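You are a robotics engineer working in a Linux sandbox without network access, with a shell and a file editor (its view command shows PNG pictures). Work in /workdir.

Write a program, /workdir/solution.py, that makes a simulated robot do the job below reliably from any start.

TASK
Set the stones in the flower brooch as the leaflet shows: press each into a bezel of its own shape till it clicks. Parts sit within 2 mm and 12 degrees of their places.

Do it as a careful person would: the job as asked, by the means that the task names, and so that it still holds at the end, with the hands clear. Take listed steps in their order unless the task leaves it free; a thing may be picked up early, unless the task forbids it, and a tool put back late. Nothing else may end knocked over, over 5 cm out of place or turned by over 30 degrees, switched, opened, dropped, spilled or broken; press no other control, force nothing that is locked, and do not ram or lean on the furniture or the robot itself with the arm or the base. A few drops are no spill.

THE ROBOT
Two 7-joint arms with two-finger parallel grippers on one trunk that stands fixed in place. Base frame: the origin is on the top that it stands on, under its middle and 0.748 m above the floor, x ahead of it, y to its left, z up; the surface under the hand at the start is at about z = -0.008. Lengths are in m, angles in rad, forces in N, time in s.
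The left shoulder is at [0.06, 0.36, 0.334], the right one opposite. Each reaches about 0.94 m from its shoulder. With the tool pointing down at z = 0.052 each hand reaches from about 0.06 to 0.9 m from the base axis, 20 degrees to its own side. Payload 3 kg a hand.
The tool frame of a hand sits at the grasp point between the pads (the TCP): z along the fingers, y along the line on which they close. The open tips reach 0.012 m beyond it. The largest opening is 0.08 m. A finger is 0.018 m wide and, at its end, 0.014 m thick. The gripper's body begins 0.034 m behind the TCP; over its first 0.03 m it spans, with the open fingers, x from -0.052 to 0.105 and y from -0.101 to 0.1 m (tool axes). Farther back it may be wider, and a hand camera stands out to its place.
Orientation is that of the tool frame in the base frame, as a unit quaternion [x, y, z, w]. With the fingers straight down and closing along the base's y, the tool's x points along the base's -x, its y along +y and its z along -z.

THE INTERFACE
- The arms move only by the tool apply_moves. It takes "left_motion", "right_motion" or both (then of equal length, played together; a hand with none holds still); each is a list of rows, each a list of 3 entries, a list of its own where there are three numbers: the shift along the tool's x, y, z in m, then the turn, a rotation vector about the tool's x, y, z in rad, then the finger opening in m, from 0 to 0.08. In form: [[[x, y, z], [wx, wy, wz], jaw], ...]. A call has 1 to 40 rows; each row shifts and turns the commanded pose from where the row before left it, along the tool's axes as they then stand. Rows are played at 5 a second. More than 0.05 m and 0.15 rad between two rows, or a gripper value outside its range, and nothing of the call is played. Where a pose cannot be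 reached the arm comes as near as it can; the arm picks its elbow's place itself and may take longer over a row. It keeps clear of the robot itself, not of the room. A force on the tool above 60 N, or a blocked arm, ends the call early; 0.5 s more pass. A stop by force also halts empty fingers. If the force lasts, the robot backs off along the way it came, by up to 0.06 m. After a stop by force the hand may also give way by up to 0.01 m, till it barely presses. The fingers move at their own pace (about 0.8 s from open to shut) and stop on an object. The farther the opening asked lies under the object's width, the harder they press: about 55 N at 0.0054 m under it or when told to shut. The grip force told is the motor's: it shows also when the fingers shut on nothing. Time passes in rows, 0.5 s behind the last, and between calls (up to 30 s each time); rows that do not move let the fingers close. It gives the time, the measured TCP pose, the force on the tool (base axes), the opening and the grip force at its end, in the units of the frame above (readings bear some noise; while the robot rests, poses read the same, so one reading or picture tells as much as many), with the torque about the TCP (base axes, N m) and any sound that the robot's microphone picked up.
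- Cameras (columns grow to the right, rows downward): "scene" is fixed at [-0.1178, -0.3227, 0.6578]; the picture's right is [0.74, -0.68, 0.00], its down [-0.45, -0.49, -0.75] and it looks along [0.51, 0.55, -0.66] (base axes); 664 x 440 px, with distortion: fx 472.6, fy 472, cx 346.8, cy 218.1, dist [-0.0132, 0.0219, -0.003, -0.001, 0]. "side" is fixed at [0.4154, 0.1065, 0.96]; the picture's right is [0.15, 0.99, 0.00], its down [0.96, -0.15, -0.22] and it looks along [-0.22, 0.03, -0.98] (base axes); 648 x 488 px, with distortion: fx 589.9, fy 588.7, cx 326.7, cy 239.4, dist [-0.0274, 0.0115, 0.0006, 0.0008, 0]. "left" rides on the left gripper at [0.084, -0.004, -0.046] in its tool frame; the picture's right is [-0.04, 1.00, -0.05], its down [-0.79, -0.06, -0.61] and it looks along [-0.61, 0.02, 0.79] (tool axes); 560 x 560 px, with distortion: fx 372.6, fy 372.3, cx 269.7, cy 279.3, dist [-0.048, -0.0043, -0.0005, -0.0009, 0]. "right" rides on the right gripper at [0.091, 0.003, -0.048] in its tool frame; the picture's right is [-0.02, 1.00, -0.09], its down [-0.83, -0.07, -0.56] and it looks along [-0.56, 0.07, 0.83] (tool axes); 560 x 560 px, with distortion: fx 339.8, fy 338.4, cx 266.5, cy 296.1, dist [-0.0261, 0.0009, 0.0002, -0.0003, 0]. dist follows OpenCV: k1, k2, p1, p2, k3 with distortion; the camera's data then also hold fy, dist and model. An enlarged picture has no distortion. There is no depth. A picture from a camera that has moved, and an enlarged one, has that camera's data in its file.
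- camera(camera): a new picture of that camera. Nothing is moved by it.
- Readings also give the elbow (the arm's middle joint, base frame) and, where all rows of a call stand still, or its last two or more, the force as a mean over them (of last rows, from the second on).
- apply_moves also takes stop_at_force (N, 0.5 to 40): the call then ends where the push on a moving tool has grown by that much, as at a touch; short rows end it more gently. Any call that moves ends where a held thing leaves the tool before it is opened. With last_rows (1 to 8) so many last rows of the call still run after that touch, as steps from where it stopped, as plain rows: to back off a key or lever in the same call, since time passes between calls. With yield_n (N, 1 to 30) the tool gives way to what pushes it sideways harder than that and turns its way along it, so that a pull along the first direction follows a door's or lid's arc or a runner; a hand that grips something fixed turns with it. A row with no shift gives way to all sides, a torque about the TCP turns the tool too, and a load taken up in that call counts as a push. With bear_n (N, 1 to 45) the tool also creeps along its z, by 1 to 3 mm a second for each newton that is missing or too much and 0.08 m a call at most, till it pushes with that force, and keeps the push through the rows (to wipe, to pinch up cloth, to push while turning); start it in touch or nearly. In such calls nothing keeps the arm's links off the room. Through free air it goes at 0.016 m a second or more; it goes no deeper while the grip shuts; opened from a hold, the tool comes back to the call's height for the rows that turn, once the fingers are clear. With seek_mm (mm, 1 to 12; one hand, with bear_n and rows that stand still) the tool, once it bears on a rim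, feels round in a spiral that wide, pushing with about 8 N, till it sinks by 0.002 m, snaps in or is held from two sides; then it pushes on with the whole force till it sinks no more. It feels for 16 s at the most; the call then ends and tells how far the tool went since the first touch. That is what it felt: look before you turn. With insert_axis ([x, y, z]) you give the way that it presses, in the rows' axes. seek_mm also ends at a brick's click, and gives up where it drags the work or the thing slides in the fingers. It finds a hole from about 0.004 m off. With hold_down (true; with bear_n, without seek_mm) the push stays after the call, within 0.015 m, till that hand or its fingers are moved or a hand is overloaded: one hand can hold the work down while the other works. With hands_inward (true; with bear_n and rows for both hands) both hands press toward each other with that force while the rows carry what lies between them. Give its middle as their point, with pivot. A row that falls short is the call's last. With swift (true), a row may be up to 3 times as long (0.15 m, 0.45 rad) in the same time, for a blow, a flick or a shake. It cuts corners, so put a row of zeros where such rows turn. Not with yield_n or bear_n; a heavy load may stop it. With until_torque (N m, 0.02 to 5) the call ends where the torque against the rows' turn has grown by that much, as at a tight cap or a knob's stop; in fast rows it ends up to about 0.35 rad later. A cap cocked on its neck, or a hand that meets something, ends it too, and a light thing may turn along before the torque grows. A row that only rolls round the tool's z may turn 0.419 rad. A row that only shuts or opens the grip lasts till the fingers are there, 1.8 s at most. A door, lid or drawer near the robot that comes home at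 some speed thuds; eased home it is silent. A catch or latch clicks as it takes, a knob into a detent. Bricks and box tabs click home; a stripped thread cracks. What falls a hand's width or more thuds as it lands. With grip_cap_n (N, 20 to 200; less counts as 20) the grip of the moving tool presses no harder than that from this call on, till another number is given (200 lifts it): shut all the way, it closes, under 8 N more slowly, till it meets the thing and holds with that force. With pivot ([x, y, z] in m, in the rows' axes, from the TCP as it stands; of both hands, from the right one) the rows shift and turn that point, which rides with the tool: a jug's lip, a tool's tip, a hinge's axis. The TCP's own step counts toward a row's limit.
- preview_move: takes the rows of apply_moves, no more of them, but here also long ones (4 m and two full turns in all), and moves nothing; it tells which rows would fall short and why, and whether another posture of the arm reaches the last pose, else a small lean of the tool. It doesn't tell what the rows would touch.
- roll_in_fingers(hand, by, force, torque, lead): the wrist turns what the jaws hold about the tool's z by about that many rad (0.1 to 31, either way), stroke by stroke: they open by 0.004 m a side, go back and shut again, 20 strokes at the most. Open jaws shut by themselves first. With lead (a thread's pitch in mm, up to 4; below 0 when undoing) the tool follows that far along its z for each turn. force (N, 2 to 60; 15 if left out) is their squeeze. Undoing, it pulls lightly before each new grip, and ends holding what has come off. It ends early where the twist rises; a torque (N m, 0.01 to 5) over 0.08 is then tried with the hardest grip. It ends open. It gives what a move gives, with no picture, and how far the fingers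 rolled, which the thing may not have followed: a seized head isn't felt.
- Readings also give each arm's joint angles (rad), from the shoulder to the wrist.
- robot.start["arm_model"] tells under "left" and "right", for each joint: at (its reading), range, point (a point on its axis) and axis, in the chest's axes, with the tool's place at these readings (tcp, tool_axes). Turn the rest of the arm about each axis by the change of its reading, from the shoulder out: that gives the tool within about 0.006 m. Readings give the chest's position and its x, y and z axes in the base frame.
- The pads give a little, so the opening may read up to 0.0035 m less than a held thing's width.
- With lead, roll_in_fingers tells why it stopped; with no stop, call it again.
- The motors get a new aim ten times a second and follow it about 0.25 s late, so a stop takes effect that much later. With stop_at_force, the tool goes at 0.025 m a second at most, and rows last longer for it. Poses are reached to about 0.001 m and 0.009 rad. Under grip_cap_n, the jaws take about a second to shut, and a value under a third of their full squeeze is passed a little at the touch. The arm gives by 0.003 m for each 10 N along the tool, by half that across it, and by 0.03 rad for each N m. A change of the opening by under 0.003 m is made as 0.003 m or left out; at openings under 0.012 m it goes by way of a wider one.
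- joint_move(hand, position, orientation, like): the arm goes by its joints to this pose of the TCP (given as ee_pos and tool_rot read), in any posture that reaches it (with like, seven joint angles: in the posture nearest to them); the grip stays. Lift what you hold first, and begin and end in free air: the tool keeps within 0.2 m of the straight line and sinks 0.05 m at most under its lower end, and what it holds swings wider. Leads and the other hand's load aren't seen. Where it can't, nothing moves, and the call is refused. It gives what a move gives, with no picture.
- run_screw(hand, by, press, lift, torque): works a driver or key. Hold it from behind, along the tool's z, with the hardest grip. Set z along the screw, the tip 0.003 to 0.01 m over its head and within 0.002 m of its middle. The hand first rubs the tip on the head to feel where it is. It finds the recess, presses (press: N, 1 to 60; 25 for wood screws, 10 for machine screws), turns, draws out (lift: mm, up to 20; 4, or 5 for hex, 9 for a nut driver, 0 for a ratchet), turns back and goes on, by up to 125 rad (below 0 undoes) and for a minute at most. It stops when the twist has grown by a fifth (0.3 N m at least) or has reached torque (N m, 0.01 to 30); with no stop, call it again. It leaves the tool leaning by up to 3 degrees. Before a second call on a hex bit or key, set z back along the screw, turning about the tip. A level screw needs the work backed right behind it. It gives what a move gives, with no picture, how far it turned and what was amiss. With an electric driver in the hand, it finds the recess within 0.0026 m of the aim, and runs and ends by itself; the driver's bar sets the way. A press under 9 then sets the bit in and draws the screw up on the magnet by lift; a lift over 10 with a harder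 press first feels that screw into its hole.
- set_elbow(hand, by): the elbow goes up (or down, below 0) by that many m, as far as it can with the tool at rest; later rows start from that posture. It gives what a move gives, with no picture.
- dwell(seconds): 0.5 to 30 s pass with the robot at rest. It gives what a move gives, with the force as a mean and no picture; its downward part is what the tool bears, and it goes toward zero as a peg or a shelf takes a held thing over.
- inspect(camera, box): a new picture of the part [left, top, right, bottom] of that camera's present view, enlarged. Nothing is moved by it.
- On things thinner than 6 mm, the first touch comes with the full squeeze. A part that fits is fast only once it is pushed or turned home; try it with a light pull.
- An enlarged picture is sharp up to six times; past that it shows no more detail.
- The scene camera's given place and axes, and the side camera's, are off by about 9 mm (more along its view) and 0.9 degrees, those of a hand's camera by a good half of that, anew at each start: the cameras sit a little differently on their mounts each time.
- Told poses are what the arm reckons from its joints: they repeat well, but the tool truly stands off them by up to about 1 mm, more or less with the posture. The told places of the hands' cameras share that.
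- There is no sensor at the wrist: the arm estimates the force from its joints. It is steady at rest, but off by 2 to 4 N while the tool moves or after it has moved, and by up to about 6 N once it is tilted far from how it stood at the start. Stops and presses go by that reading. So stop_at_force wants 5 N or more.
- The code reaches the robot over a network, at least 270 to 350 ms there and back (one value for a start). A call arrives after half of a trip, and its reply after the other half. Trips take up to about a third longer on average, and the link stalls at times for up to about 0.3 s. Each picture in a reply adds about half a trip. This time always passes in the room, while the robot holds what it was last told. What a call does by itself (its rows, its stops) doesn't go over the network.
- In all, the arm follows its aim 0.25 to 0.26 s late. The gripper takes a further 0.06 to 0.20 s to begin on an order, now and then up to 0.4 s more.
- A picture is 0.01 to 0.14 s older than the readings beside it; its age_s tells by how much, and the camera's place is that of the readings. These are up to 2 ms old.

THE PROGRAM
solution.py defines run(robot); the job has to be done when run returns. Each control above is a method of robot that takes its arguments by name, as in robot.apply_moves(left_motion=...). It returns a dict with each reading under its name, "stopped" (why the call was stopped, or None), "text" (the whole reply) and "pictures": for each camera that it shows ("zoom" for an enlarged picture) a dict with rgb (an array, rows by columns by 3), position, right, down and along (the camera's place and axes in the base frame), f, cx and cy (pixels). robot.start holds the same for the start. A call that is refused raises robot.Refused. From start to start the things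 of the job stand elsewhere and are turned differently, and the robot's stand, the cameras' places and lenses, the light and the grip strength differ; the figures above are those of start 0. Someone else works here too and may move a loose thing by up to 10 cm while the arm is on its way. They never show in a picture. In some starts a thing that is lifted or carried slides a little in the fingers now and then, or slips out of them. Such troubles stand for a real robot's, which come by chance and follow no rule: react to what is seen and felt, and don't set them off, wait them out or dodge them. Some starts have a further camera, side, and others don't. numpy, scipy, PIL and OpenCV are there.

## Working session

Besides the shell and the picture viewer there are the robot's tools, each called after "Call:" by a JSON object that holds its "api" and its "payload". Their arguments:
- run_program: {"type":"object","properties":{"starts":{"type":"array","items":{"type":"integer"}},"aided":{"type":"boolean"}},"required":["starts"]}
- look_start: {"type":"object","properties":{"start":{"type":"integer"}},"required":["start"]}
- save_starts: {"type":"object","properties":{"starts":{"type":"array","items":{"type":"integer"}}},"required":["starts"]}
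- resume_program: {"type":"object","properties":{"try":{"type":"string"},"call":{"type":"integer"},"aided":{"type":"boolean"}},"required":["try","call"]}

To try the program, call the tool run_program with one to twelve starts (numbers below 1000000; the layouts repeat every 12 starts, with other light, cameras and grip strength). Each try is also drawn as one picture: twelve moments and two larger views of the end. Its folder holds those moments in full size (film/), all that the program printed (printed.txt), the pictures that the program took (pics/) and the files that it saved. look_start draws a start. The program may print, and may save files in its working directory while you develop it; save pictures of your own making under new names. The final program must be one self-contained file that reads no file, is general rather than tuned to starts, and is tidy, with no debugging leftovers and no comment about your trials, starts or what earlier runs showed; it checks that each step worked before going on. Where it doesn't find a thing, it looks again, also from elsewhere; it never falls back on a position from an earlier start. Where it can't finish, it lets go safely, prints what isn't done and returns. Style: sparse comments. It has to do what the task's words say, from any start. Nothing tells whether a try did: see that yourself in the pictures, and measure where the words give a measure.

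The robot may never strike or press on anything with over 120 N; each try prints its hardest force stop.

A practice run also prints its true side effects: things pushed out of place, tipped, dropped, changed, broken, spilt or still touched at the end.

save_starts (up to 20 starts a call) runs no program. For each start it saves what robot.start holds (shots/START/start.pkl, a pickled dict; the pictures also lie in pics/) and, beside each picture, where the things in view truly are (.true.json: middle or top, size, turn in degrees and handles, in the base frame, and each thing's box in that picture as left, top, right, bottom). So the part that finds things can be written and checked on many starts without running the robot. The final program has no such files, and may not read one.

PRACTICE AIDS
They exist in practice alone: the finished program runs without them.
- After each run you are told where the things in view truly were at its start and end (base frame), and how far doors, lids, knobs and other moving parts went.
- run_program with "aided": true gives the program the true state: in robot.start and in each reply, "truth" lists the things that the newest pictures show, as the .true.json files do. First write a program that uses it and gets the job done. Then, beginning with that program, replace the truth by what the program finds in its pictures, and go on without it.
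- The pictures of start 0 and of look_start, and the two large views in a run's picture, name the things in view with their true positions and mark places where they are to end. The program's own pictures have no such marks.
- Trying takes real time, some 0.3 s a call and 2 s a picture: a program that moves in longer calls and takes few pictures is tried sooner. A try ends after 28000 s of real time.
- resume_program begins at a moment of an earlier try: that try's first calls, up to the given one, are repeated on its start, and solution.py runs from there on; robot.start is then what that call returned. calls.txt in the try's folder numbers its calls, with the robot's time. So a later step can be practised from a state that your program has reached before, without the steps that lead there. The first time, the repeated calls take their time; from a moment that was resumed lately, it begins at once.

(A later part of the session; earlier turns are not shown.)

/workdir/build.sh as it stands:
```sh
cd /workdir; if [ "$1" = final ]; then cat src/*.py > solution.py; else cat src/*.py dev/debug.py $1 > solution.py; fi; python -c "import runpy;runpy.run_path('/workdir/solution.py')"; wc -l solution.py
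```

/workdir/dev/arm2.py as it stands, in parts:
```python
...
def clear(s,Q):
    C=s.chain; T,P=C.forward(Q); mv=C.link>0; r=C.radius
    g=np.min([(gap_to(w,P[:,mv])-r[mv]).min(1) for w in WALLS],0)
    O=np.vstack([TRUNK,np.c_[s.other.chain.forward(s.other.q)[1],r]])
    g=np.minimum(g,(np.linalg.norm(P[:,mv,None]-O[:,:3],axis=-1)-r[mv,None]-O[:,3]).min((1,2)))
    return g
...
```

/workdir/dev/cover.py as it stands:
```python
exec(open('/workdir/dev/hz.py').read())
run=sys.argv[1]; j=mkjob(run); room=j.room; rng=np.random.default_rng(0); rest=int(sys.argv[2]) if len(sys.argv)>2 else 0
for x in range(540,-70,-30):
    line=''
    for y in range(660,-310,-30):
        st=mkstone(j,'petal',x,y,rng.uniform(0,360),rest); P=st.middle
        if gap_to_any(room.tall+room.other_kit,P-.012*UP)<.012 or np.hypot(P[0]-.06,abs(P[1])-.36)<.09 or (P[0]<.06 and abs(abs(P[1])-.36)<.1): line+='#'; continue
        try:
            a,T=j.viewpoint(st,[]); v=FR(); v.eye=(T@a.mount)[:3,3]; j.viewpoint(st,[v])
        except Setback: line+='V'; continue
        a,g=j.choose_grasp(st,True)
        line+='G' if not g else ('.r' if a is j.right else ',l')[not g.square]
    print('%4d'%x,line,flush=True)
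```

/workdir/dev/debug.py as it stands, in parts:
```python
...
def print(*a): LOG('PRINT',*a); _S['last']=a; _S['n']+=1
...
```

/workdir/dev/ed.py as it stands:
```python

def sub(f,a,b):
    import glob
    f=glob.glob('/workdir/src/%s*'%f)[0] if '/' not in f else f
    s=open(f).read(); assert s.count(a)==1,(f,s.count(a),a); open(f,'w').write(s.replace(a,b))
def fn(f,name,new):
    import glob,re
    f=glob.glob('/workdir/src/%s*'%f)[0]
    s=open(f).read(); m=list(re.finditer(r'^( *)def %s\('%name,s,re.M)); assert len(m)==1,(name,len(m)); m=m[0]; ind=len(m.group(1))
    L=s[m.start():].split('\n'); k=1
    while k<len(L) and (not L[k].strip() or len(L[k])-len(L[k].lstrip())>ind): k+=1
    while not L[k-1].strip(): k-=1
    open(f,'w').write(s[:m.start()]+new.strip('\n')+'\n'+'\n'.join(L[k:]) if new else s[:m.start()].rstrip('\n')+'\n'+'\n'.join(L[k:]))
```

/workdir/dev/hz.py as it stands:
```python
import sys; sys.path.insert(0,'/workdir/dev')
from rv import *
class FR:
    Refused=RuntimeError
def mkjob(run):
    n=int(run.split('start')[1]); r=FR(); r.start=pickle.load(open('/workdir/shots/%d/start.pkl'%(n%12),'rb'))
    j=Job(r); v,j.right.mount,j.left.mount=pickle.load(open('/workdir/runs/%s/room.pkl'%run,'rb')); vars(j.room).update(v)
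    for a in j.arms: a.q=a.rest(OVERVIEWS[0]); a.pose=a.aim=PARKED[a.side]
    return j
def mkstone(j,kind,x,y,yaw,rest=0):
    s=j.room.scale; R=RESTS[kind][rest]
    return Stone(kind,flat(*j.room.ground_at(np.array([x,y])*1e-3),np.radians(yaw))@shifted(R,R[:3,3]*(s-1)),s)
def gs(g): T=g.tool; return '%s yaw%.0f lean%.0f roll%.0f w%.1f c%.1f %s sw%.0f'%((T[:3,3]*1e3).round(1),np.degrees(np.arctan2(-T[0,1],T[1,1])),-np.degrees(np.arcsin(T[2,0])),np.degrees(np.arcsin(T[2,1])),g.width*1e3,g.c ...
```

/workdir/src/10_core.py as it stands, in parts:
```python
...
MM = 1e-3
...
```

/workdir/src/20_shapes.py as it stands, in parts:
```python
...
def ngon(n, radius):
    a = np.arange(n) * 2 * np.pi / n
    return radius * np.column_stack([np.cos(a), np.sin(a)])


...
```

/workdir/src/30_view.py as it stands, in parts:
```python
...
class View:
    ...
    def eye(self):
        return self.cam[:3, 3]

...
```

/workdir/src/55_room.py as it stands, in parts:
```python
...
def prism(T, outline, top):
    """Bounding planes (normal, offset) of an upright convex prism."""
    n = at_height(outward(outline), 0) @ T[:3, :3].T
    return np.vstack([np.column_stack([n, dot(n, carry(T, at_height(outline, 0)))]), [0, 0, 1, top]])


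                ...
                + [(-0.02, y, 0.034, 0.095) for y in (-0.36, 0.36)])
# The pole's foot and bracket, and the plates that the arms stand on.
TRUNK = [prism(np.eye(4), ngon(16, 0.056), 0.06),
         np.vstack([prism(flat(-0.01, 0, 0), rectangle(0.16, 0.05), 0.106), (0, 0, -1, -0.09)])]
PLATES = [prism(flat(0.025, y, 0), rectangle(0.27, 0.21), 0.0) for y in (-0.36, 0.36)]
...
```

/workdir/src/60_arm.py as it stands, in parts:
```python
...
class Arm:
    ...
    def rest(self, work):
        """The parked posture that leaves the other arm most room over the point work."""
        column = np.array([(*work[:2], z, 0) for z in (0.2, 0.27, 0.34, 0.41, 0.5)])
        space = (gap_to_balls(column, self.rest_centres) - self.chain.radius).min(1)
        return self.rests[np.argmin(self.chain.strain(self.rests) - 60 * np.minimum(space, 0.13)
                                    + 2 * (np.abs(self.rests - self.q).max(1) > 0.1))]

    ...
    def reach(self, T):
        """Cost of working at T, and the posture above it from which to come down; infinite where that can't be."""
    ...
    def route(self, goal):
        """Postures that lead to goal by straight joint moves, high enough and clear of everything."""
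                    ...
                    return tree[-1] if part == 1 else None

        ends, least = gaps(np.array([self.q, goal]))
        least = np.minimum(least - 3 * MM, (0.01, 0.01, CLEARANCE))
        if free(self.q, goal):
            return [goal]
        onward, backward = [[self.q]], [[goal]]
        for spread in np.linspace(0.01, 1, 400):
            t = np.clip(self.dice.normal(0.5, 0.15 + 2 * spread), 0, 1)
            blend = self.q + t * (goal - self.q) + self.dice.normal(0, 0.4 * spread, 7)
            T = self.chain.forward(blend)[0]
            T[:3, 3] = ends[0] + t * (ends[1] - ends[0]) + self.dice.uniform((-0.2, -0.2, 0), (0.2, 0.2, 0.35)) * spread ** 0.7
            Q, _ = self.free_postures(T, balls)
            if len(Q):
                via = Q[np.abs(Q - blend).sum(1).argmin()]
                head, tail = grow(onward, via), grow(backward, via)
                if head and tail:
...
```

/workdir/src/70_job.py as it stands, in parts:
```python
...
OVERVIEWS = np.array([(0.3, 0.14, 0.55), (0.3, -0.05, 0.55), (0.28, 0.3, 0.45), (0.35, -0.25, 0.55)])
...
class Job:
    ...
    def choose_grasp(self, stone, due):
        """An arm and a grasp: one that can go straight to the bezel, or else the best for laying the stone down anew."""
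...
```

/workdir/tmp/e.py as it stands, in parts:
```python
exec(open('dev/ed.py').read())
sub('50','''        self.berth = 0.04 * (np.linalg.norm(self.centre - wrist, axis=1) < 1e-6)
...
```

```bash
cd /workdir && nproc; cat > tmp/t3.py <<'E'
exec(open('dev/hz.py').read())
import time
for run,kind,x,y in (('026_start48','bud',103,-116),('026_start53','leaf',114,242),('026_start55','petal',17,147),('026_start55','petal',17,140),('026_start55','petal',10,155),('026_start55','leaf',22,150)):
    j=mkjob(run)
    for yaw in (0,40,80,130):
        s=mkstone(j,kind,x,y,yaw); t=time.time()
        for a in j.arms: a.q=a.rest(OVERVIEWS[0])
        arm,g=j.choose_grasp(s,True)
        if not g: print(run,kind,x,y,yaw,'NONE'); continue
        c,q=arm.reach(g.tool); arm.other.q=arm.other.rest(g.tool[:3,3])
        try: r=len(arm.route(q))
        except NoWay: r=0; arm.shunned.clear()
        print(run[4:],kind,x,y,yaw,arm.side,gs(g)[19:],q.round(1),r,'%.0fs'%(time.time()-t))
E
(python dev/cover.py 026_start55 > tmp/cov55.txt &) ; python tmp/t3.py; sleep 60; cat tmp/cov55.txt
```

```text
2
start48 bud 103 -116 0 left .5] yaw165 lean-0 roll0 w13.0 c0.0 True sw0 [ 1.1  0.4  0.3  2.4 -0.3  0.4 -1.7] 2 3s
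start48 bud 103 -116 40 left .5] yaw-95 lean-0 roll0 w13.0 c0.0 True sw0 [ 1.2  0.4  0.3  2.5 -0.3  0.4  0. ] 2 3s
start48 bud 103 -116 80 left .5] yaw155 lean-0 roll0 w13.0 c0.0 True sw0 [ 1.1  0.4  0.4  2.4 -0.4  0.4 -1.8] 2 2s
start48 bud 103 -116 130 left .5] yaw-95 lean-0 roll0 w13.0 c0.0 True sw0 [ 1.2  0.4  0.3  2.5 -0.3  0.4  0. ] 3 4s
start53 leaf 114 242 0 right  yaw-15 lean-53 roll0 w12.8 c1.7 False sw0 [0.6 0.9 0.7 1.9 0.6 0.7 1. ] 1 1s
start53 leaf 114 242 40 right  yaw130 lean30 roll0 w24.2 c0.6 False sw0 [ 0.7  0.7  0.7  2.2 -0.1  0.1 -1. ] 2 1s
start53 leaf 114 242 80 right  yaw-25 lean-50 roll0 w23.3 c2.1 False sw0 [0.4 1.  1.  2.1 0.2 0.4 1.3] 1 1s
start53 leaf 114 242 130 right  yaw130 lean30 roll0 w11.8 c0.3 False sw0 [ 0.7  0.7  0.7  2.2 -0.1  0.1 -1. ] 2 1s
start55 petal 17 147 0 right  yaw15 lean-30 roll0 w13.9 c0.9 False sw0 [1.1 0.5 0.5 2.2 0.4 0.7 0.9] 2 2s
start55 petal 17 147 40 right  yaw-155 lean20 roll0 w13.9 c0.8 False sw0 [ 1.1  0.5  0.4  2.3  0.2  0.6 -2.2] 2 2s
start55 petal 17 147 80 right  yaw95 lean-20 roll0 w13.9 c0.8 False sw0 [ 0.7  0.8  1.   2.  -0.7  1.1  0.5] 0 9s
start55 petal 17 147 130 right  yaw-155 lean20 roll0 w20.4 c1.3 False sw0 [ 1.1  0.5  0.4  2.2  0.2  0.6 -2.2] 2 3s
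start55 petal 17 140 0 right  yaw90 lean-20 roll0 w21.2 c0.5 False sw0 [ 0.8  0.7  0.9  2.1 -0.6  1.   0.5] 0 8s
start55 petal 17 140 40 right  yaw-140 lean20 roll0 w13.5 c0.2 False sw0 [ 1.1  0.5  0.5  2.2  0.1  0.7 -2.3] 2 1s
start55 petal 17 140 80 right  yaw95 lean-20 roll0 w13.9 c0.8 False sw0 [ 0.6  0.9  1.1  2.1 -0.9  1.2  0.6] 4 3s
start55 petal 17 140 130 right  yaw40 lean-20 roll0 w21.2 c1.1 False sw0 [1.1 0.5 0.5 2.2 0.  0.7 0.8] 2 2s
start55 petal 10 155 0 right  yaw105 lean-20 roll0 w20.4 c1.3 False sw0 [ 0.8  0.8  0.9  2.  -0.8  1.1  0.4] 4 4s
start55 petal 10 155 40 right  yaw115 lean-20 roll0 w20.4 c1.3 False sw0 [ 0.7  1.   1.1  2.  -1.   1.3  0.3] 3 4s
start55 petal 10 155 80 right  yaw110 lean-20 roll0 w14.9 c1.8 False sw0 [ 0.7  0.9  1.   2.  -0.9  1.2  0.4] 4 3s
start55 petal 10 155 130 right  yaw115 lean-20 roll0 w13.9 c0.8 False sw0 [ 0.6  1.   1.2  2.  -1.1  1.3  0.4] 3 3s
start55 leaf 22 150 0 right  yaw-165 lean20 roll0 w12.6 c1.3 False sw0 [ 1.   0.5  0.6  2.3  0.1  0.6 -2. ] 2 1s
start55 leaf 22 150 40 right  yaw130 lean-20 roll0 w23.8 c0.5 False sw0 [ 2.8  1.  -1.1  2.1  0.8  1.1 -1.1] 0 12s
start55 leaf 22 150 80 right  yaw80 lean-10 roll0 w11.6 c0.7 False sw0 [-0.3 -1.2  1.8  2.1  1.3  1.3 -0.5] 0 9s
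start55 leaf 22 150 130 right  yaw130 lean-20 roll0 w11.6 c0.2 False sw0 [ 2.8  1.  -1.1  2.1  0.8  1.1 -1.1] 0 11s
 540 ,,,,,,,,l,ll#####################
 510 ,,,,,,,,,lll##########llrrrrrrrrr
 480 ,,,,,,,,,,r,rrr..rrrrrrr...r.r#rr
 450 ,,,,,,,,,,,r.r.r...r.r...rr.r####
 420 ,,,,,,,,,,,.................r####
 390 ,,,,,,,,,,...r............r.#####
 360 ,,,,,,,,rr...r............r.#####
```

```bash
cd /workdir && cat tmp/cov55.txt; pkill -f cover.py; python - <<'E'
exec(open('dev/ed.py').read())
sub('55','''# The pole's foot and bracket, and the plates that the arms stand on.
TRUNK = [prism(np.eye(4), ngon(16, 0.056), 0.06),
''','''# The pole's foot, the space behind it and its bracket; the plates that the arms stand on.
TRUNK = [prism(np.eye(4), ngon(16, 0.056), 0.06), np.array([[0, 1, 0, 0.01], [0, -1, 0, 0.01], [0.98, 0, 0.19, 0]]),
''')
sub('60','''            t = np.clip(self.dice.normal(0.5''','''            least = np.minimum(least, max(4 * MM, 0.012 - 0.016 * spread))
            t = np.clip(self.dice.normal(0.5''')
E
sh build.sh; python tmp/t3.py | grep start55
```

```text
 540 ,,,,,,,,l,ll#####################
 510 ,,,,,,,,,lll##########llrrrrrrrrr
 480 ,,,,,,,,,,r,rrr..rrrrrrr...r.r#rr
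 450 ,,,,,,,,,,,r.r.r...r.r...rr.r####
 420 ,,,,,,,,,,,.................r####
 390 ,,,,,,,,,,...r............r.#####
 360 ,,,,,,,,rr...r............r.#####
1755 solution.py
start55 petal 17 147 0 right  yaw15 lean-30 roll0 w13.9 c0.9 False sw0 [1.1 0.5 0.5 2.2 0.4 0.7 0.9] 2 2s
start55 petal 17 147 40 right  yaw-155 lean20 roll0 w13.9 c0.8 False sw0 [ 1.1  0.5  0.4  2.3  0.2  0.6 -2.2] 2 2s
start55 petal 17 147 80 right  yaw95 lean-20 roll0 w13.9 c0.8 False sw0 [ 0.7  0.8  1.   2.  -0.7  1.1  0.5] 3 4s
start55 petal 17 147 130 right  yaw-155 lean20 roll0 w20.4 c1.3 False sw0 [ 1.1  0.5  0.4  2.2  0.2  0.6 -2.2] 2 2s
start55 petal 17 140 0 right  yaw90 lean-20 roll0 w21.2 c0.5 False sw0 [ 0.8  0.7  0.9  2.1 -0.6  1.   0.5] 4 4s
start55 petal 17 140 40 right  yaw-140 lean20 roll0 w13.5 c0.2 False sw0 [ 1.1  0.5  0.5  2.2  0.1  0.7 -2.3] 2 1s
start55 petal 17 140 80 right  yaw95 lean-20 roll0 w13.9 c0.8 False sw0 [ 0.6  0.9  1.1  2.1 -0.9  1.2  0.6] 3 3s
start55 petal 17 140 130 right  yaw40 lean-20 roll0 w21.2 c1.1 False sw0 [1.1 0.5 0.5 2.2 0.  0.7 0.8] 2 2s
start55 petal 10 155 0 right  yaw105 lean-20 roll0 w20.4 c1.3 False sw0 [ 0.8  0.8  0.9  2.  -0.8  1.1  0.4] 4 4s
start55 petal 10 155 40 right  yaw115 lean-20 roll0 w20.4 c1.3 False sw0 [ 0.7  1.   1.1  2.  -1.   1.3  0.3] 3 3s
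start55 petal 10 155 80 right  yaw110 lean-20 roll0 w14.9 c1.8 False sw0 [ 0.7  0.9  1.   2.  -0.9  1.2  0.4] 4 3s
start55 petal 10 155 130 right  yaw115 lean-20 roll0 w13.9 c0.8 False sw0 [ 0.6  1.   1.2  2.  -1.1  1.3  0.4] 3 2s
start55 leaf 22 150 0 right  yaw-165 lean20 roll0 w12.6 c1.3 False sw0 [ 1.   0.5  0.6  2.3  0.1  0.6 -2. ] 2 1s
start55 leaf 22 150 40 right  yaw115 lean-20 roll0 w23.0 c1.8 False sw0 [ 0.7  1.   1.1  2.  -1.   1.3  0.3] 2 4s
start55 leaf 22 150 80 right  yaw80 lean-10 roll0 w11.6 c1.4 False sw0 [ 0.4  1.4  1.4  2.1 -1.4  1.4  1. ] 2 2s
start55 leaf 22 150 130 right  yaw115 lean-20 roll0 w12.6 c1.3 False sw0 [ 0.7  1.   1.1  2.  -1.   1.3  0.3] 2 3s
```

Call:
{"api": "run_program", "payload": {"starts": [60,61,62,63,64,65,66,67,68,69,70,71], "aided": true}}

```text
start 60: the program ran to its end; ended at 760 s after 482 calls; force stops 0; side effects: none; picture: runs/027_start60/film.png
truly, at the start (base frame, m): blue petal stone middle [0.447, 0.024, -0.003], turned -119.0 degrees; blue petal stone middle [0.103, 0.241, -0.003], turned -159.0 degrees; blue petal stone middle [0.351, -0.029, 0.009], turned -164.0 degrees; blue petal stone middle [0.418, 0.073, -0.003], turned -164.0 degrees; blue petal stone middle [0.349, 0.188, 0.009], turned 92.0 degrees; green leaf stone middle [0.356, 0.083, 0.009], turned -124.0 degrees; green leaf stone middle [0.365, 0.276, 0.009], turned -146.0 degrees; pink bud stone middle [0.218, 0.045, 0.009], turned 146.0 degrees; pink bud stone middle [0.107, -0.045, -0.003], turned -47.0 degrees; brooch pearl middle [0.215, 0.204, 0.011], turned -60.0 degrees; pink tiara crystal middle [0.389, -0.178, 0.008], turned -46.0 degrees; leaflet middle [0.579, 0.139, 0.127], turned -87.0 degrees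; leaflet middle [0.648, -0.316, 0.127], turned -81.0 degrees; green tiara crystal middle [0.393, -0.226, 0.008], turned -66.0 degrees; round tiara pearl middle [0.349, -0.23, 0.009], turned -86.0 degrees; round tiara pearl middle [0.303, -0.189, 0.009], turned -86.0 degrees
truly, at the end (base frame, m): blue petal stone middle [0.301, 0.15, 0.026], turned -158.0 degrees; blue petal stone middle [0.251, 0.147, 0.026], turned -14.0 degrees; blue petal stone middle [0.275, 0.167, 0.026], turned -87.0 degrees; blue petal stone middle [0.293, 0.12, 0.026], turned 130.0 degrees; blue petal stone middle [0.263, 0.119, 0.026], turned 57.0 degrees; green leaf stone middle [0.298, 0.085, 0.026], turned 143.0 degrees; green leaf stone middle [0.262, 0.083, 0.026], turned -137.0 degrees; pink bud stone middle [0.295, 0.059, 0.026], turned -177.0 degrees; pink bud stone middle [0.268, 0.057, 0.026], turned -146.0 degrees; brooch pearl middle [0.277, 0.141, 0.028], turned -56.0 degrees; leaflet middle [0.648, -0.316, 0.127], turned -81.0 degrees; purple cloth middle [0.423, 0.726, 0.015], its own corners [[0.414, 0.737, -0.008], [0.392, 0.629, 0.004], [0.386, 0.68, 0.048], [0.488, 0.845, -0.008]], 26% lying open; green tiara crystal middle [0.393, -0.226, 0.008], turned -66.0 degrees; pink tiara crystal middle [0.389, -0.178, 0.008], turned -46.0 degrees; round tiara pearl middle [0.349, -0.23, 0.009], turned -86.0 degrees
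('all stones are set',) prints 3 views 137 cpu 101

start 61: the program ran to its end; ended at 672 s after 420 calls; force stops 0; side effects: none; picture: runs/027_start61/film.png
truly, at the start (base frame, m): blue petal stone middle [0.351, 0.158, 0.015], turned -39.0 degrees; blue petal stone middle [0.139, 0.19, 0.004], turned 51.0 degrees; blue petal stone middle [0.316, -0.072, 0.015], turned -95.0 degrees; blue petal stone middle [0.123, -0.084, 0.004], turned -60.0 degrees; blue petal stone middle [0.146, 0.108, 0.004], turned -90.0 degrees; green leaf stone middle [0.095, 0.069, 0.004], turned -114.0 degrees; green leaf stone middle [0.386, -0.054, 0.004], turned -92.0 degrees; pink bud stone middle [0.365, 0.014, 0.015], turned -142.0 degrees; pink bud stone middle [0.333, 0.261, 0.015], turned -16.0 degrees; brooch pearl middle [0.273, 0.328, 0.005], turned -161.0 degrees; leaflet middle [0.523, 0.131, 0.127], turned -96.0 degrees; pink tiara crystal middle [0.322, -0.168, 0.015], turned -56.0 degrees; green tiara crystal middle [0.318, -0.216, 0.015], turned -76.0 degrees; brooch frame middle [0.265, 0.09, 0.023], turned -96.0 degrees; black project board middle [0.283, 0.089, 0.011], turned -96.0 degrees; round tiara pearl middle [0.273, -0.212, 0.016], turned -96.0 degrees
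truly, at the end (base frame, m): blue petal stone middle [0.245, 0.122, 0.03], turned -24.0 degrees; blue petal stone middle [0.278, 0.091, 0.03], turned 120.0 degrees; blue petal stone middle [0.289, 0.117, 0.03], turned -169.0 degrees; blue petal stone middle [0.25, 0.094, 0.03], turned 48.0 degrees; blue petal stone middle [0.269, 0.135, 0.03], turned -96.0 degrees; green leaf stone middle [0.277, 0.059, 0.03], turned 135.0 degrees; green leaf stone middle [0.244, 0.062, 0.03], turned 34.0 degrees; pink bud stone middle [0.27, 0.036, 0.03], turned -96.0 degrees; pink bud stone middle [0.246, 0.039, 0.03], turned 54.0 degrees; brooch pearl middle [0.266, 0.112, 0.032], turned -164.0 degrees; leaflet middle [0.56, -0.42, 0.127], turned -92.0 degrees; purple cloth middle [0.51, 0.686, 0.022], its own corners [[0.502, 0.698, -0.001], [0.463, 0.595, 0.011], [0.465, 0.647, 0.055], [0.594, 0.792, -0.001]], 26% lying open; green tiara crystal middle [0.318, -0.216, 0.015], turned -76.0 degrees
('all stones are set',) prints 1 views 102 cpu 63

start 62: the program ran to its end; ended at 541 s after 353 calls; force stops 0; side effects: none; picture: runs/027_start62/film.png
truly, at the start (base frame, m): blue petal stone middle [0.23, 0.081, 0.012], turned 5.0 degrees; blue petal stone middle [0.365, 0.25, 0.012], turned -140.0 degrees; blue petal stone middle [0.396, 0.046, 0.012], turned 40.0 degrees; blue petal stone middle [0.173, 0.034, 0.0], turned 23.0 degrees; blue petal stone middle [0.403, 0.24, 0.012], turned 159.0 degrees; green leaf stone middle [0.078, 0.103, 0.0], turned -107.0 degrees; green leaf stone middle [0.37, 0.164, 0.012], turned -169.0 degrees; pink bud stone middle [0.065, 0.209, 0.0], turned 35.0 degrees; pink bud stone middle [0.163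, 0.188, 0.0], turned -154.0 degrees; brooch pearl middle [0.33, 0.387, 0.001], turned 2.0 degrees; leaflet middle [0.632, 0.162, 0.125], turned -85.0 degrees; pink tiara crystal middle [0.393, -0.138, 0.011], turned -38.0 degrees; leaflet middle [0.656, -0.285, 0.125], turned -78.0 degrees; green tiara crystal middle [0.403, -0.184, 0.011], turned -58.0 degrees; purple cloth middle [0.433, 0.727, 0.018], its own corners [[0.423, 0.737, -0.005], [0.403, 0.629, 0.007], [0.395, 0.681, 0.051], [0.497, 0.846, -0.005]], 26% lying open; round tiara pearl middle [0.361, -0.194, 0.012], turned -78.0 degrees
truly, at the end (base frame, m): blue petal stone middle [0.309, 0.123, 0.028], turned 128.0 degrees; blue petal stone middle [0.317, 0.151, 0.028], turned -159.0 degrees; blue petal stone middle [0.28, 0.122, 0.028], turned 57.0 degrees; blue petal stone middle [0.27, 0.149, 0.028], turned -15.0 degrees; blue petal stone middle [0.292, 0.167, 0.028], turned -87.0 degrees; green leaf stone middle [0.28, 0.087, 0.028], turned -137.0 degrees; green leaf stone middle [0.314, 0.089, 0.028], turned 143.0 degrees; pink bud stone middle [0.286, 0.063, 0.028], turned -145.0 degrees; pink bud stone middle [0.311, 0.065, 0.028], turned -87.0 degrees; brooch pearl middle [0.294, 0.142, 0.029], turned 5.0 degrees; leaflet middle [0.656, -0.285, 0.125], turned -78.0 degrees; purple cloth middle [0.433, 0.727, 0.018], its own corners [[0.423, 0.737, -0.005], [0.403, 0.629, 0.007], [0.395, 0.681, 0.051], [0.497, 0.846, -0.005]], 26% lying open; green tiara crystal middle [0.403, -0.184, 0.011], turned -58.0 degrees; round tiara pearl middle [0.361, -0.194, 0.012], turned -78.0 degrees; pink tiara crystal middle [0.393, -0.138, 0.011], turned -38.0 degrees
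('all stones are set',) prints 1 views 97 cpu 57

start 63: the program ran to its end; ended at 652 s after 399 calls; force stops 0; side effects: none; picture: runs/027_start63/film.png
truly, at the start (base frame, m): blue petal stone middle [0.208, -0.054, 0.015], turned -48.0 degrees; blue petal stone middle [0.206, 0.219, 0.002], turned -53.0 degrees; blue petal stone middle [0.423, 0.212, 0.015], turned -19.0 degrees; blue petal stone middle [0.295, -0.075, 0.015], turned -161.0 degrees; blue petal stone middle [0.115, 0.099, 0.002], turned 146.0 degrees; green leaf stone middle [0.342, -0.092, 0.015], turned 109.0 degrees; green leaf stone middle [0.086, 0.146, 0.002], turned 140.0 degrees; pink bud stone middle [0.397, 0.229, 0.015], turned 141.0 degrees; pink bud stone middle [0.437, 0.057, 0.002], turned -27.0 degrees; brooch pearl middle [0.2, 0.139, 0.004], turned -48.0 degrees; leaflet middle [0.572, 0.078, 0.132], turned -93.0 degrees; purple cloth middle [0.519, 0.686, 0.02], its own corners [[0.511, 0.697, -0.003], [0.474, 0.594, 0.009], [0.474, 0.646, 0.053], [0.6, 0.794, -0.003]], 26% lying open; pink tiara crystal middle [0.387, -0.185, 0.013], turned -54.0 degrees; green tiara crystal middle [0.384, -0.232, 0.013], turned -74.0 degrees; brooch frame middle [0.29, 0.078, 0.024], turned -95.0 degrees; black project board middle [0.31, 0.077, 0.01], turned -95.0 degrees
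truly, at the end (base frame, m): blue petal stone middle [0.268, 0.114, 0.032], turned -23.0 degrees; blue petal stone middle [0.274, 0.084, 0.032], turned 49.0 degrees; blue petal stone middle [0.294, 0.13, 0.032], turned -96.0 degrees; blue petal stone middle [0.317, 0.109, 0.032], turned -167.0 degrees; blue petal stone middle [0.305, 0.081, 0.032], turned 120.0 degrees; green leaf stone middle [0.304, 0.045, 0.032], turned 134.0 degrees; green leaf stone middle [0.268, 0.049, 0.032], turned 34.0 degrees; pink bud stone middle [0.297, 0.02, 0.032], turned 144.0 degrees; pink bud stone middle [0.27, 0.023, 0.032], turned 115.0 degrees; brooch pearl middle [0.291, 0.104, 0.033], turned -55.0 degrees; leaflet middle [0.603, -0.365, 0.132], turned -94.0 degrees; green tiara crystal middle [0.384, -0.232, 0.013], turned -74.0 degrees; pink tiara crystal middle [0.387, -0.185, 0.013], turned -54.0 degrees; purple cloth middle [0.519, 0.686, 0.02], its own corners [[0.511, 0.697, -0.003], [0.474, 0.594, 0.009], [0.474, 0.646, 0.053], [0.6, 0.794, -0.003]], 26% lying open; round tiara pearl middle [0.34, -0.23, 0.014], turned -94.0 degrees
('all stones are set',) prints 2 views 124 cpu 102

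start 64: the program ran to its end; ended at 609 s after 387 calls; force stops 0; side effects: none; picture: runs/027_start64/film.png
truly, at the start (base frame, m): blue petal stone middle [0.185, 0.172, -0.003], turned -63.0 degrees; blue petal stone middle [0.431, 0.159, 0.01], turned 98.0 degrees; blue petal stone middle [0.491, -0.101, -0.003], turned -33.0 degrees; blue petal stone middle [0.164, 0.009, -0.003], turned 55.0 degrees; blue petal stone middle [0.411, -0.039, 0.01], turned 114.0 degrees; green leaf stone middle [0.475, 0.161, -0.003], turned -113.0 degrees; green leaf stone middle [0.189, 0.093, -0.003], turned -68.0 degrees; pink bud stone middle [0.452, 0.023, -0.003], turned -115.0 degrees; pink bud stone middle [0.425, 0.117, 0.01], turned 26.0 degrees; brooch pearl middle [0.421, 0.248, 0.011], turned -137.0 degrees; leaflet middle [0.606, 0.185, 0.121], turned -96.0 degrees; leaflet middle [0.599, -0.361, 0.121], turned -95.0 degrees; purple cloth middle [0.584, 0.711, 0.015], its own corners [[0.577, 0.723, -0.008], [0.534, 0.622, 0.004], [0.538, 0.673, 0.048], [0.672, 0.814, -0.008]], 26% lying open; brooch frame middle [0.315, 0.124, 0.019], turned -98.0 degrees; pink tiara crystal middle [0.369, -0.158, 0.008], turned -62.0 degrees; black project board middle [0.336, 0.123, 0.005], turned -98.0 degrees
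truly, at the end (base frame, m): blue petal stone middle [0.322, 0.177, 0.026], turned -98.0 degrees; blue petal stone middle [0.344, 0.156, 0.026], turned -170.0 degrees; blue petal stone middle [0.294, 0.162, 0.026], turned -26.0 degrees; blue petal stone middle [0.3, 0.132, 0.026], turned 47.0 degrees; blue petal stone middle [0.33, 0.128, 0.026], turned 118.0 degrees; green leaf stone middle [0.292, 0.097, 0.026], turned 32.0 degrees; green leaf stone middle [0.328, 0.091, 0.026], turned -48.0 degrees; pink bud stone middle [0.32, 0.066, 0.026], turned -68.0 degrees; pink bud stone middle [0.293, 0.07, 0.026], turned 142.0 degrees; brooch pearl middle [0.318, 0.151, 0.028], turned -145.0 degrees; leaflet middle [0.599, -0.361, 0.121], turned -95.0 degrees; green tiara crystal middle [0.359, -0.207, 0.008], turned -82.0 degrees; pink tiara crystal middle [0.369, -0.158, 0.008], turned -62.0 degrees
('all stones are set',) prints 1 views 99 cpu 54

start 65: the program ran to its end; ended at 902 s after 552 calls; force stops 0; side effects: none; picture: runs/027_start65/film.png
truly, at the start (base frame, m): blue petal stone middle [0.49, 0.156, 0.005], turned -98.0 degrees; blue petal stone middle [0.279, 0.549, 0.005], turned -173.0 degrees; blue petal stone middle [0.446, 0.057, 0.005], turned -116.0 degrees; blue petal stone middle [0.23, 0.426, 0.005], turned 123.0 degrees; blue petal stone middle [0.319, 0.087, 0.005], turned 140.0 degrees; green leaf stone middle [0.165, 0.237, 0.005], turned 45.0 degrees; green leaf stone middle [0.483, 0.429, 0.017], turned -163.0 degrees; pink bud stone middle [0.22, 0.283, 0.005], turned 169.0 degrees; pink bud stone middle [0.256, 0.385, 0.005], turned 168.0 degrees; brooch pearl middle [0.385, 0.378, 0.018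], turned -59.0 degrees; leaflet middle [0.596, -0.207, 0.135], turned -103.0 degrees; leaflet middle [0.675, 0.282, 0.135], turned -107.0 degrees; pink tiara crystal middle [0.376, 0.025, 0.017], turned -63.0 degrees; green tiara crystal middle [0.365, -0.024, 0.017], turned -83.0 degrees; round tiara pearl middle [0.32, -0.014, 0.018], turned -103.0 degrees; round tiara pearl middle [0.287, 0.041, 0.018], turned -103.0 degrees
truly, at the end (base frame, m): blue petal stone middle [0.33, 0.327, 0.032], turned -31.0 degrees; blue petal stone middle [0.333, 0.298, 0.032], turned 41.0 degrees; blue petal stone middle [0.356, 0.338, 0.032], turned -102.0 degrees; blue petal stone middle [0.375, 0.317, 0.032], turned -174.0 degrees; blue petal stone middle [0.361, 0.292, 0.032], turned 113.0 degrees; green leaf stone middle [0.323, 0.266, 0.032], turned -153.0 degrees; green leaf stone middle [0.356, 0.259, 0.032], turned -53.0 degrees; pink bud stone middle [0.322, 0.242, 0.032], turned 167.0 degrees; pink bud stone middle [0.347, 0.236, 0.032], turned -133.0 degrees; brooch pearl middle [0.351, 0.314, 0.033], turned -106.0 degrees; leaflet middle [0.596, -0.207, 0.135], turned -103.0 degrees; large blue tiara crystal middle [0.317, -0.261, 0.018], turned -43.0 degrees
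('all stones are set',) prints 3 views 172 cpu 116

start 66: the program ran to its end; ended at 705 s after 446 calls; force stops 0; side effects: none; picture: runs/027_start66/film.png
truly, at the start (base frame, m): blue petal stone middle [0.491, 0.199, -0.002], turned -37.0 degrees; blue petal stone middle [0.196, 0.34, -0.002], turned 137.0 degrees; blue petal stone middle [0.25, 0.181, 0.009], turned -164.0 degrees; blue petal stone middle [0.429, 0.366, 0.009], turned -143.0 degrees; blue petal stone middle [0.479, 0.125, -0.002], turned -8.0 degrees; green leaf stone middle [0.493, 0.244, -0.002], turned -9.0 degrees; green leaf stone middle [0.362, 0.164, 0.009], turned 44.0 degrees; pink bud stone middle [0.178, 0.2, -0.002], turned 160.0 degrees; pink bud stone middle [0.088, 0.153, -0.002], turned 80.0 degrees; brooch pearl middle [0.488, 0.295, -0.001], turned -37.0 degrees; leaflet middle [0.653, 0.286, 0.128], turned -96.0 degrees; leaflet middle [0.636, -0.202, 0.128], turned -90.0 degrees; pink tiara crystal middle [0.335, -0.008, 0.009], turned -43.0 degrees; brooch frame middle [0.319, 0.265, 0.018], turned -92.0 degrees; green tiara crystal middle [0.341, -0.057, 0.009], turned -63.0 degrees; black project board middle [0.338, 0.265, 0.005], turned -92.0 degrees
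truly, at the end (base frame, m): blue petal stone middle [0.304, 0.27, 0.025], turned 51.0 degrees; blue petal stone middle [0.333, 0.269, 0.025], turned 123.0 degrees; blue petal stone middle [0.321, 0.315, 0.025], turned -93.0 degrees; blue petal stone middle [0.344, 0.296, 0.025], turned -165.0 degrees; blue petal stone middle [0.296, 0.298, 0.025], turned -20.0 degrees; green leaf stone middle [0.3, 0.236, 0.025], turned 37.0 degrees; green leaf stone middle [0.334, 0.235, 0.025], turned -43.0 degrees; pink bud stone middle [0.303, 0.211, 0.025], turned 148.0 degrees; pink bud stone middle [0.329, 0.21, 0.025], turned 87.0 degrees; brooch pearl middle [0.32, 0.29, 0.027], turned -10.0 degrees; leaflet middle [0.636, -0.202, 0.128], turned -90.0 degrees
('all stones are set',) prints 3 views 147 cpu 104

start 67: the program ran to its end; ended at 574 s after 373 calls; force stops 0; side effects: none; picture: runs/027_start67/film.png
truly, at the start (base frame, m): blue petal stone middle [0.096, 0.111, 0.002], turned -175.0 degrees; blue petal stone middle [0.017, 0.148, 0.002], turned 80.0 degrees; blue petal stone middle [0.354, 0.056, 0.014], turned -157.0 degrees; blue petal stone middle [0.291, 0.275, 0.002], turned -6.0 degrees; blue petal stone middle [0.11, 0.157, 0.002], turned -89.0 degrees; green leaf stone middle [0.387, 0.016, 0.014], turned 9.0 degrees; green leaf stone middle [0.368, 0.14, 0.014], turned 85.0 degrees; pink bud stone middle [0.462, 0.231, 0.002], turned -4.0 degrees; pink bud stone middle [0.357, -0.068, 0.014], turned -82.0 degrees; brooch pearl middle [0.151, 0.125, 0.003], turned 140.0 degrees; leaflet middle [0.611, 0.101, 0.129], turned -86.0 degrees; pink tiara crystal middle [0.446, -0.233, 0.014], turned -70.0 degrees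; brooch frame middle [0.277, 0.07, 0.022], turned -90.0 degrees; round tiara pearl middle [0.36, -0.206, 0.015], turned -110.0 degrees; black project board middle [0.296, 0.071, 0.01], turned -90.0 degrees; round tiara pearl middle [0.316, -0.186, 0.015], turned -110.0 degrees
truly, at the end (base frame, m): blue petal stone middle [0.291, 0.074, 0.029], turned 124.0 degrees; blue petal stone middle [0.263, 0.074, 0.029], turned 54.0 degrees; blue petal stone middle [0.254, 0.101, 0.029], turned -19.0 degrees; blue petal stone middle [0.277, 0.117, 0.029], turned -90.0 degrees; blue petal stone middle [0.3, 0.101, 0.029], turned -162.0 degrees; green leaf stone middle [0.26, 0.041, 0.029], turned 39.0 degrees; green leaf stone middle [0.293, 0.041, 0.029], turned 140.0 degrees; pink bud stone middle [0.265, 0.017, 0.029], turned 119.0 degrees; pink bud stone middle [0.289, 0.017, 0.029], turned -59.0 degrees; brooch pearl middle [0.277, 0.093, 0.03], turned 111.0 degrees; leaflet middle [0.631, -0.336, 0.129], turned -89.0 degrees; pink tiara crystal middle [0.446, -0.233, 0.014], turned -70.0 degrees; purple cloth middle [0.453, 0.703, 0.02], its own corners [[0.444, 0.714, -0.002], [0.417, 0.608, 0.009], [0.413, 0.66, 0.053], [0.525, 0.818, -0.002]], 26% lying open; green tiara crystal middle [0.429, -0.28, 0.014], turned -90.0 degrees; round tiara pearl middle [0.386, -0.264, 0.015], turned -110.0 degrees; round tiara pearl middle [0.36, -0.206, 0.015], turned -110.0 degrees
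('all stones are set',) prints 1 views 96 cpu 65

start 68: the program ran to its end; ended at 567 s after 390 calls; force stops 0; side effects: none; picture: runs/027_start68/film.png
truly, at the start (base frame, m): blue petal stone middle [0.354, 0.114, 0.017], turned -46.0 degrees; blue petal stone middle [0.293, 0.284, 0.017], turned -175.0 degrees; blue petal stone middle [0.32, 0.213, 0.017], turned 53.0 degrees; blue petal stone middle [0.187, -0.059, 0.017], turned 148.0 degrees; blue petal stone middle [0.087, 0.197, 0.005], turned 107.0 degrees; green leaf stone middle [0.168, 0.123, 0.017], turned -42.0 degrees; green leaf stone middle [0.225, -0.037, 0.017], turned 110.0 degrees; pink bud stone middle [0.098, 0.063, 0.005], turned -43.0 degrees; pink bud stone middle [0.265, -0.089, 0.005], turned 166.0 degrees; brooch pearl middle [0.305, 0.04, 0.018], turned -55.0 degrees; leaflet middle [0.55, 0.17, 0.128], turned -88.0 degrees; pink tiara crystal middle [0.309, -0.144, 0.016], turned -53.0 degrees
truly, at the end (base frame, m): blue petal stone middle [0.218, 0.152, 0.032], turned -20.0 degrees; blue petal stone middle [0.265, 0.15, 0.032], turned -164.0 degrees; blue petal stone middle [0.226, 0.124, 0.032], turned 52.0 degrees; blue petal stone middle [0.255, 0.123, 0.032], turned 123.0 degrees; blue petal stone middle [0.242, 0.168, 0.032], turned -92.0 degrees; green leaf stone middle [0.256, 0.089, 0.032], turned -42.0 degrees; green leaf stone middle [0.222, 0.09, 0.032], turned 38.0 degrees; pink bud stone middle [0.225, 0.066, 0.032], turned -153.0 degrees; pink bud stone middle [0.25, 0.065, 0.032], turned 178.0 degrees; brooch pearl middle [0.241, 0.143, 0.034], turned -58.0 degrees; leaflet middle [0.564, -0.355, 0.128], turned -94.0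 degrees; purple cloth middle [0.462, 0.72, 0.023], its own corners [[0.454, 0.731, 0.0], [0.419, 0.627, 0.012], [0.419, 0.679, 0.056], [0.541, 0.829, 0.0]], 26% lying open
('all stones are set',) prints 1 views 119 cpu 66

start 69: the program ran to its end; ended at 761 s after 478 calls; force stops 0; side effects: none; picture: runs/027_start69/film.png
truly, at the start (base frame, m): blue petal stone middle [0.379, 0.054, 0.014], turned 122.0 degrees; blue petal stone middle [0.49, 0.163, 0.001], turned 46.0 degrees; blue petal stone middle [0.466, 0.067, 0.001], turned 26.0 degrees; blue petal stone middle [0.424, 0.008, 0.014], turned 76.0 degrees; blue petal stone middle [0.328, 0.209, 0.014], turned 9.0 degrees; green leaf stone middle [0.484, 0.12, 0.001], turned 136.0 degrees; green leaf stone middle [0.193, 0.255, 0.001], turned 17.0 degrees; pink bud stone middle [0.393, 0.0, 0.014], turned 41.0 degrees; pink bud stone middle [0.397, 0.148, 0.014], turned 22.0 degrees; brooch pearl middle [0.458, 0.259, 0.016], turned 168.0 degrees; leaflet middle [0.622, 0.094, 0.131], turned -99.0 degrees; brooch frame middle [0.319, 0.105, 0.023], turned -98.0 degrees; black project board middle [0.34, 0.104, 0.01], turned -98.0 degrees; purple cloth middle [0.587, 0.692, 0.019], its own corners [[0.58, 0.704, -0.004], [0.537, 0.603, 0.008], [0.541, 0.655, 0.052], [0.674, 0.796, -0.004]], 26% lying open; pink tiara crystal middle [0.368, -0.157, 0.012], turned -58.0 degrees; green tiara crystal middle [0.362, -0.204, 0.012], turned -78.0 degrees
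truly, at the end (base frame, m): blue petal stone middle [0.299, 0.143, 0.031], turned -26.0 degrees; blue petal stone middle [0.327, 0.158, 0.031], turned -98.0 degrees; blue petal stone middle [0.304, 0.113, 0.031], turned 45.0 degrees; blue petal stone middle [0.349, 0.136, 0.031], turned -170.0 degrees; blue petal stone middle [0.335, 0.108, 0.031], turned 116.0 degrees; green leaf stone middle [0.296, 0.077, 0.031], turned 31.0 degrees; green leaf stone middle [0.332, 0.072, 0.031], turned 131.0 degrees; pink bud stone middle [0.296, 0.05, 0.031], turned 21.0 degrees; pink bud stone middle [0.323, 0.046, 0.031], turned 82.0 degrees; brooch pearl middle [0.323, 0.132, 0.032], turned 160.0 degrees; leaflet middle [0.575, -0.367, 0.131], turned -91.0 degrees; green tiara crystal middle [0.362, -0.204, 0.012], turned -78.0 degrees; pink tiara crystal middle [0.368, -0.157, 0.012], turned -58.0 degrees
('all stones are set',) prints 1 views 112 cpu 74

start 70: the program ran to its end; ended at 650 s after 409 calls; force stops 0; side effects: none; picture: runs/027_start70/film.png
truly, at the start (base frame, m): blue petal stone middle [0.28, 0.397, 0.01], turned 148.0 degrees; blue petal stone middle [0.392, 0.561, -0.002], turned -68.0 degrees; blue petal stone middle [0.344, 0.147, 0.01], turned -32.0 degrees; blue petal stone middle [0.459, 0.334, 0.01], turned 103.0 degrees; blue petal stone middle [0.263, 0.235, 0.01], turned 91.0 degrees; green leaf stone middle [0.405, 0.471, 0.01], turned 75.0 degrees; green leaf stone middle [0.182, 0.158, -0.002], turned 109.0 degrees; pink bud stone middle [0.381, 0.395, 0.01], turned 159.0 degrees; pink bud stone middle [0.484, 0.188, -0.002], turned 3.0 degrees; brooch pearl middle [0.273, 0.334, 0.011], turned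 -177.0 degrees; leaflet middle [0.569, -0.153, 0.129], turned -108.0 degrees; leaflet middle [0.706, 0.336, 0.129], turned -102.0 degrees; brooch frame middle [0.338, 0.306, 0.018], turned -104.0 degrees; black project board middle [0.357, 0.303, 0.006], turned -104.0 degrees; pink tiara crystal middle [0.376, 0.051, 0.01], turned -62.0 degrees; green tiara crystal middle [0.366, 0.002, 0.01], turned -82.0 degrees
truly, at the end (base frame, m): blue petal stone middle [0.323, 0.343, 0.026], turned -32.0 degrees; blue petal stone middle [0.35, 0.354, 0.026], turned -104.0 degrees; blue petal stone middle [0.325, 0.315, 0.026], turned 39.0 degrees; blue petal stone middle [0.353, 0.308, 0.026], turned 111.0 degrees; blue petal stone middle [0.368, 0.332, 0.026], turned -176.0 degrees; green leaf stone middle [0.315, 0.283, 0.026], turned 26.0 degrees; green leaf stone middle [0.348, 0.275, 0.026], turned 126.0 degrees; pink bud stone middle [0.313, 0.258, 0.026], turned 46.0 degrees; pink bud stone middle [0.338, 0.252, 0.026], turned 45.0 degrees; brooch pearl middle [0.344, 0.331, 0.027], turned 171.0 degrees; leaflet middle [0.569, -0.153, 0.129], turned -108.0 degrees
('all stones are set',) prints 1 views 104 cpu 62

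start 71: the program ran to its end; ended at 1584 s after 459 calls; force stops 0; side effects: none; picture: runs/027_start71/film.png
truly, at the start (base frame, m): blue petal stone middle [0.303, -0.044, 0.015], turned -75.0 degrees; blue petal stone middle [0.07, 0.053, 0.002], turned -15.0 degrees; blue petal stone middle [0.367, -0.06, 0.015], turned 85.0 degrees; blue petal stone middle [0.284, 0.241, 0.015], turned 29.0 degrees; blue petal stone middle [0.114, 0.197, 0.002], turned -74.0 degrees; green leaf stone middle [0.229, -0.11, 0.015], turned 178.0 degrees; green leaf stone middle [0.338, 0.11, 0.015], turned 50.0 degrees; pink bud stone middle [0.345, 0.083, 0.015], turned 87.0 degrees; pink bud stone middle [0.218, 0.222, 0.015], turned -105.0 degrees; brooch pearl middle [0.303, 0.327, 0.003], turned -127.0 degrees; leaflet middle [0.682, -0.258, 0.129], turned -77.0 degrees; leaflet middle [0.525, 0.229, 0.129], turned -87.0 degrees; pink tiara crystal middle [0.405, -0.166, 0.012], turned -32.0 degrees; green tiara crystal middle [0.42, -0.211, 0.012], turned -52.0 degrees; round tiara pearl middle [0.378, -0.226, 0.013], turned -72.0 degrees; round tiara pearl middle [0.323, -0.196, 0.013], turned -72.0 degrees
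truly, at the end (base frame, m): blue petal stone middle [0.232, 0.132, 0.032], turned -77.0 degrees; blue petal stone middle [0.21, 0.107, 0.032], turned -5.0 degrees; blue petal stone middle [0.258, 0.087, 0.032], turned 138.0 degrees; blue petal stone middle [0.227, 0.08, 0.032], turned 67.0 degrees; blue petal stone middle [0.114, 0.197, 0.002], turned -74.0 degrees; green leaf stone middle [0.229, -0.11, 0.015], turned 178.0 degrees; green leaf stone middle [0.337, 0.11, 0.015], turned 50.0 degrees; pink bud stone middle [0.345, 0.083, 0.015], turned 87.0 degrees; pink bud stone middle [0.218, 0.223, 0.015], turned -105.0 degrees; brooch pearl middle [0.238, 0.105, 0.034], turned -56.0 degrees; leaflet middle [0.682, -0.258, 0.129], turned -77.0 degrees; purple cloth middle [0.292, 0.721, 0.019], its own corners [[0.28, 0.73, -0.003], [0.276, 0.62, 0.008], [0.261, 0.67, 0.052], [0.337, 0.849, -0.003]], 26% lying open; green tiara crystal middle [0.42, -0.211, 0.012], turned -52.0 degrees; round tiara pearl middle [0.378, -0.226, 0.013], turned -72.0 degrees; pink tiara crystal middle [0.405, -0.166, 0.012], turned -32.0 degrees; green tiara crystal middle [0.332, -0.24, 0.012], turned -32.0 degrees
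('not set: petal, leaf, leaf, bud, bud',) prints 41 views 155 cpu 826
```

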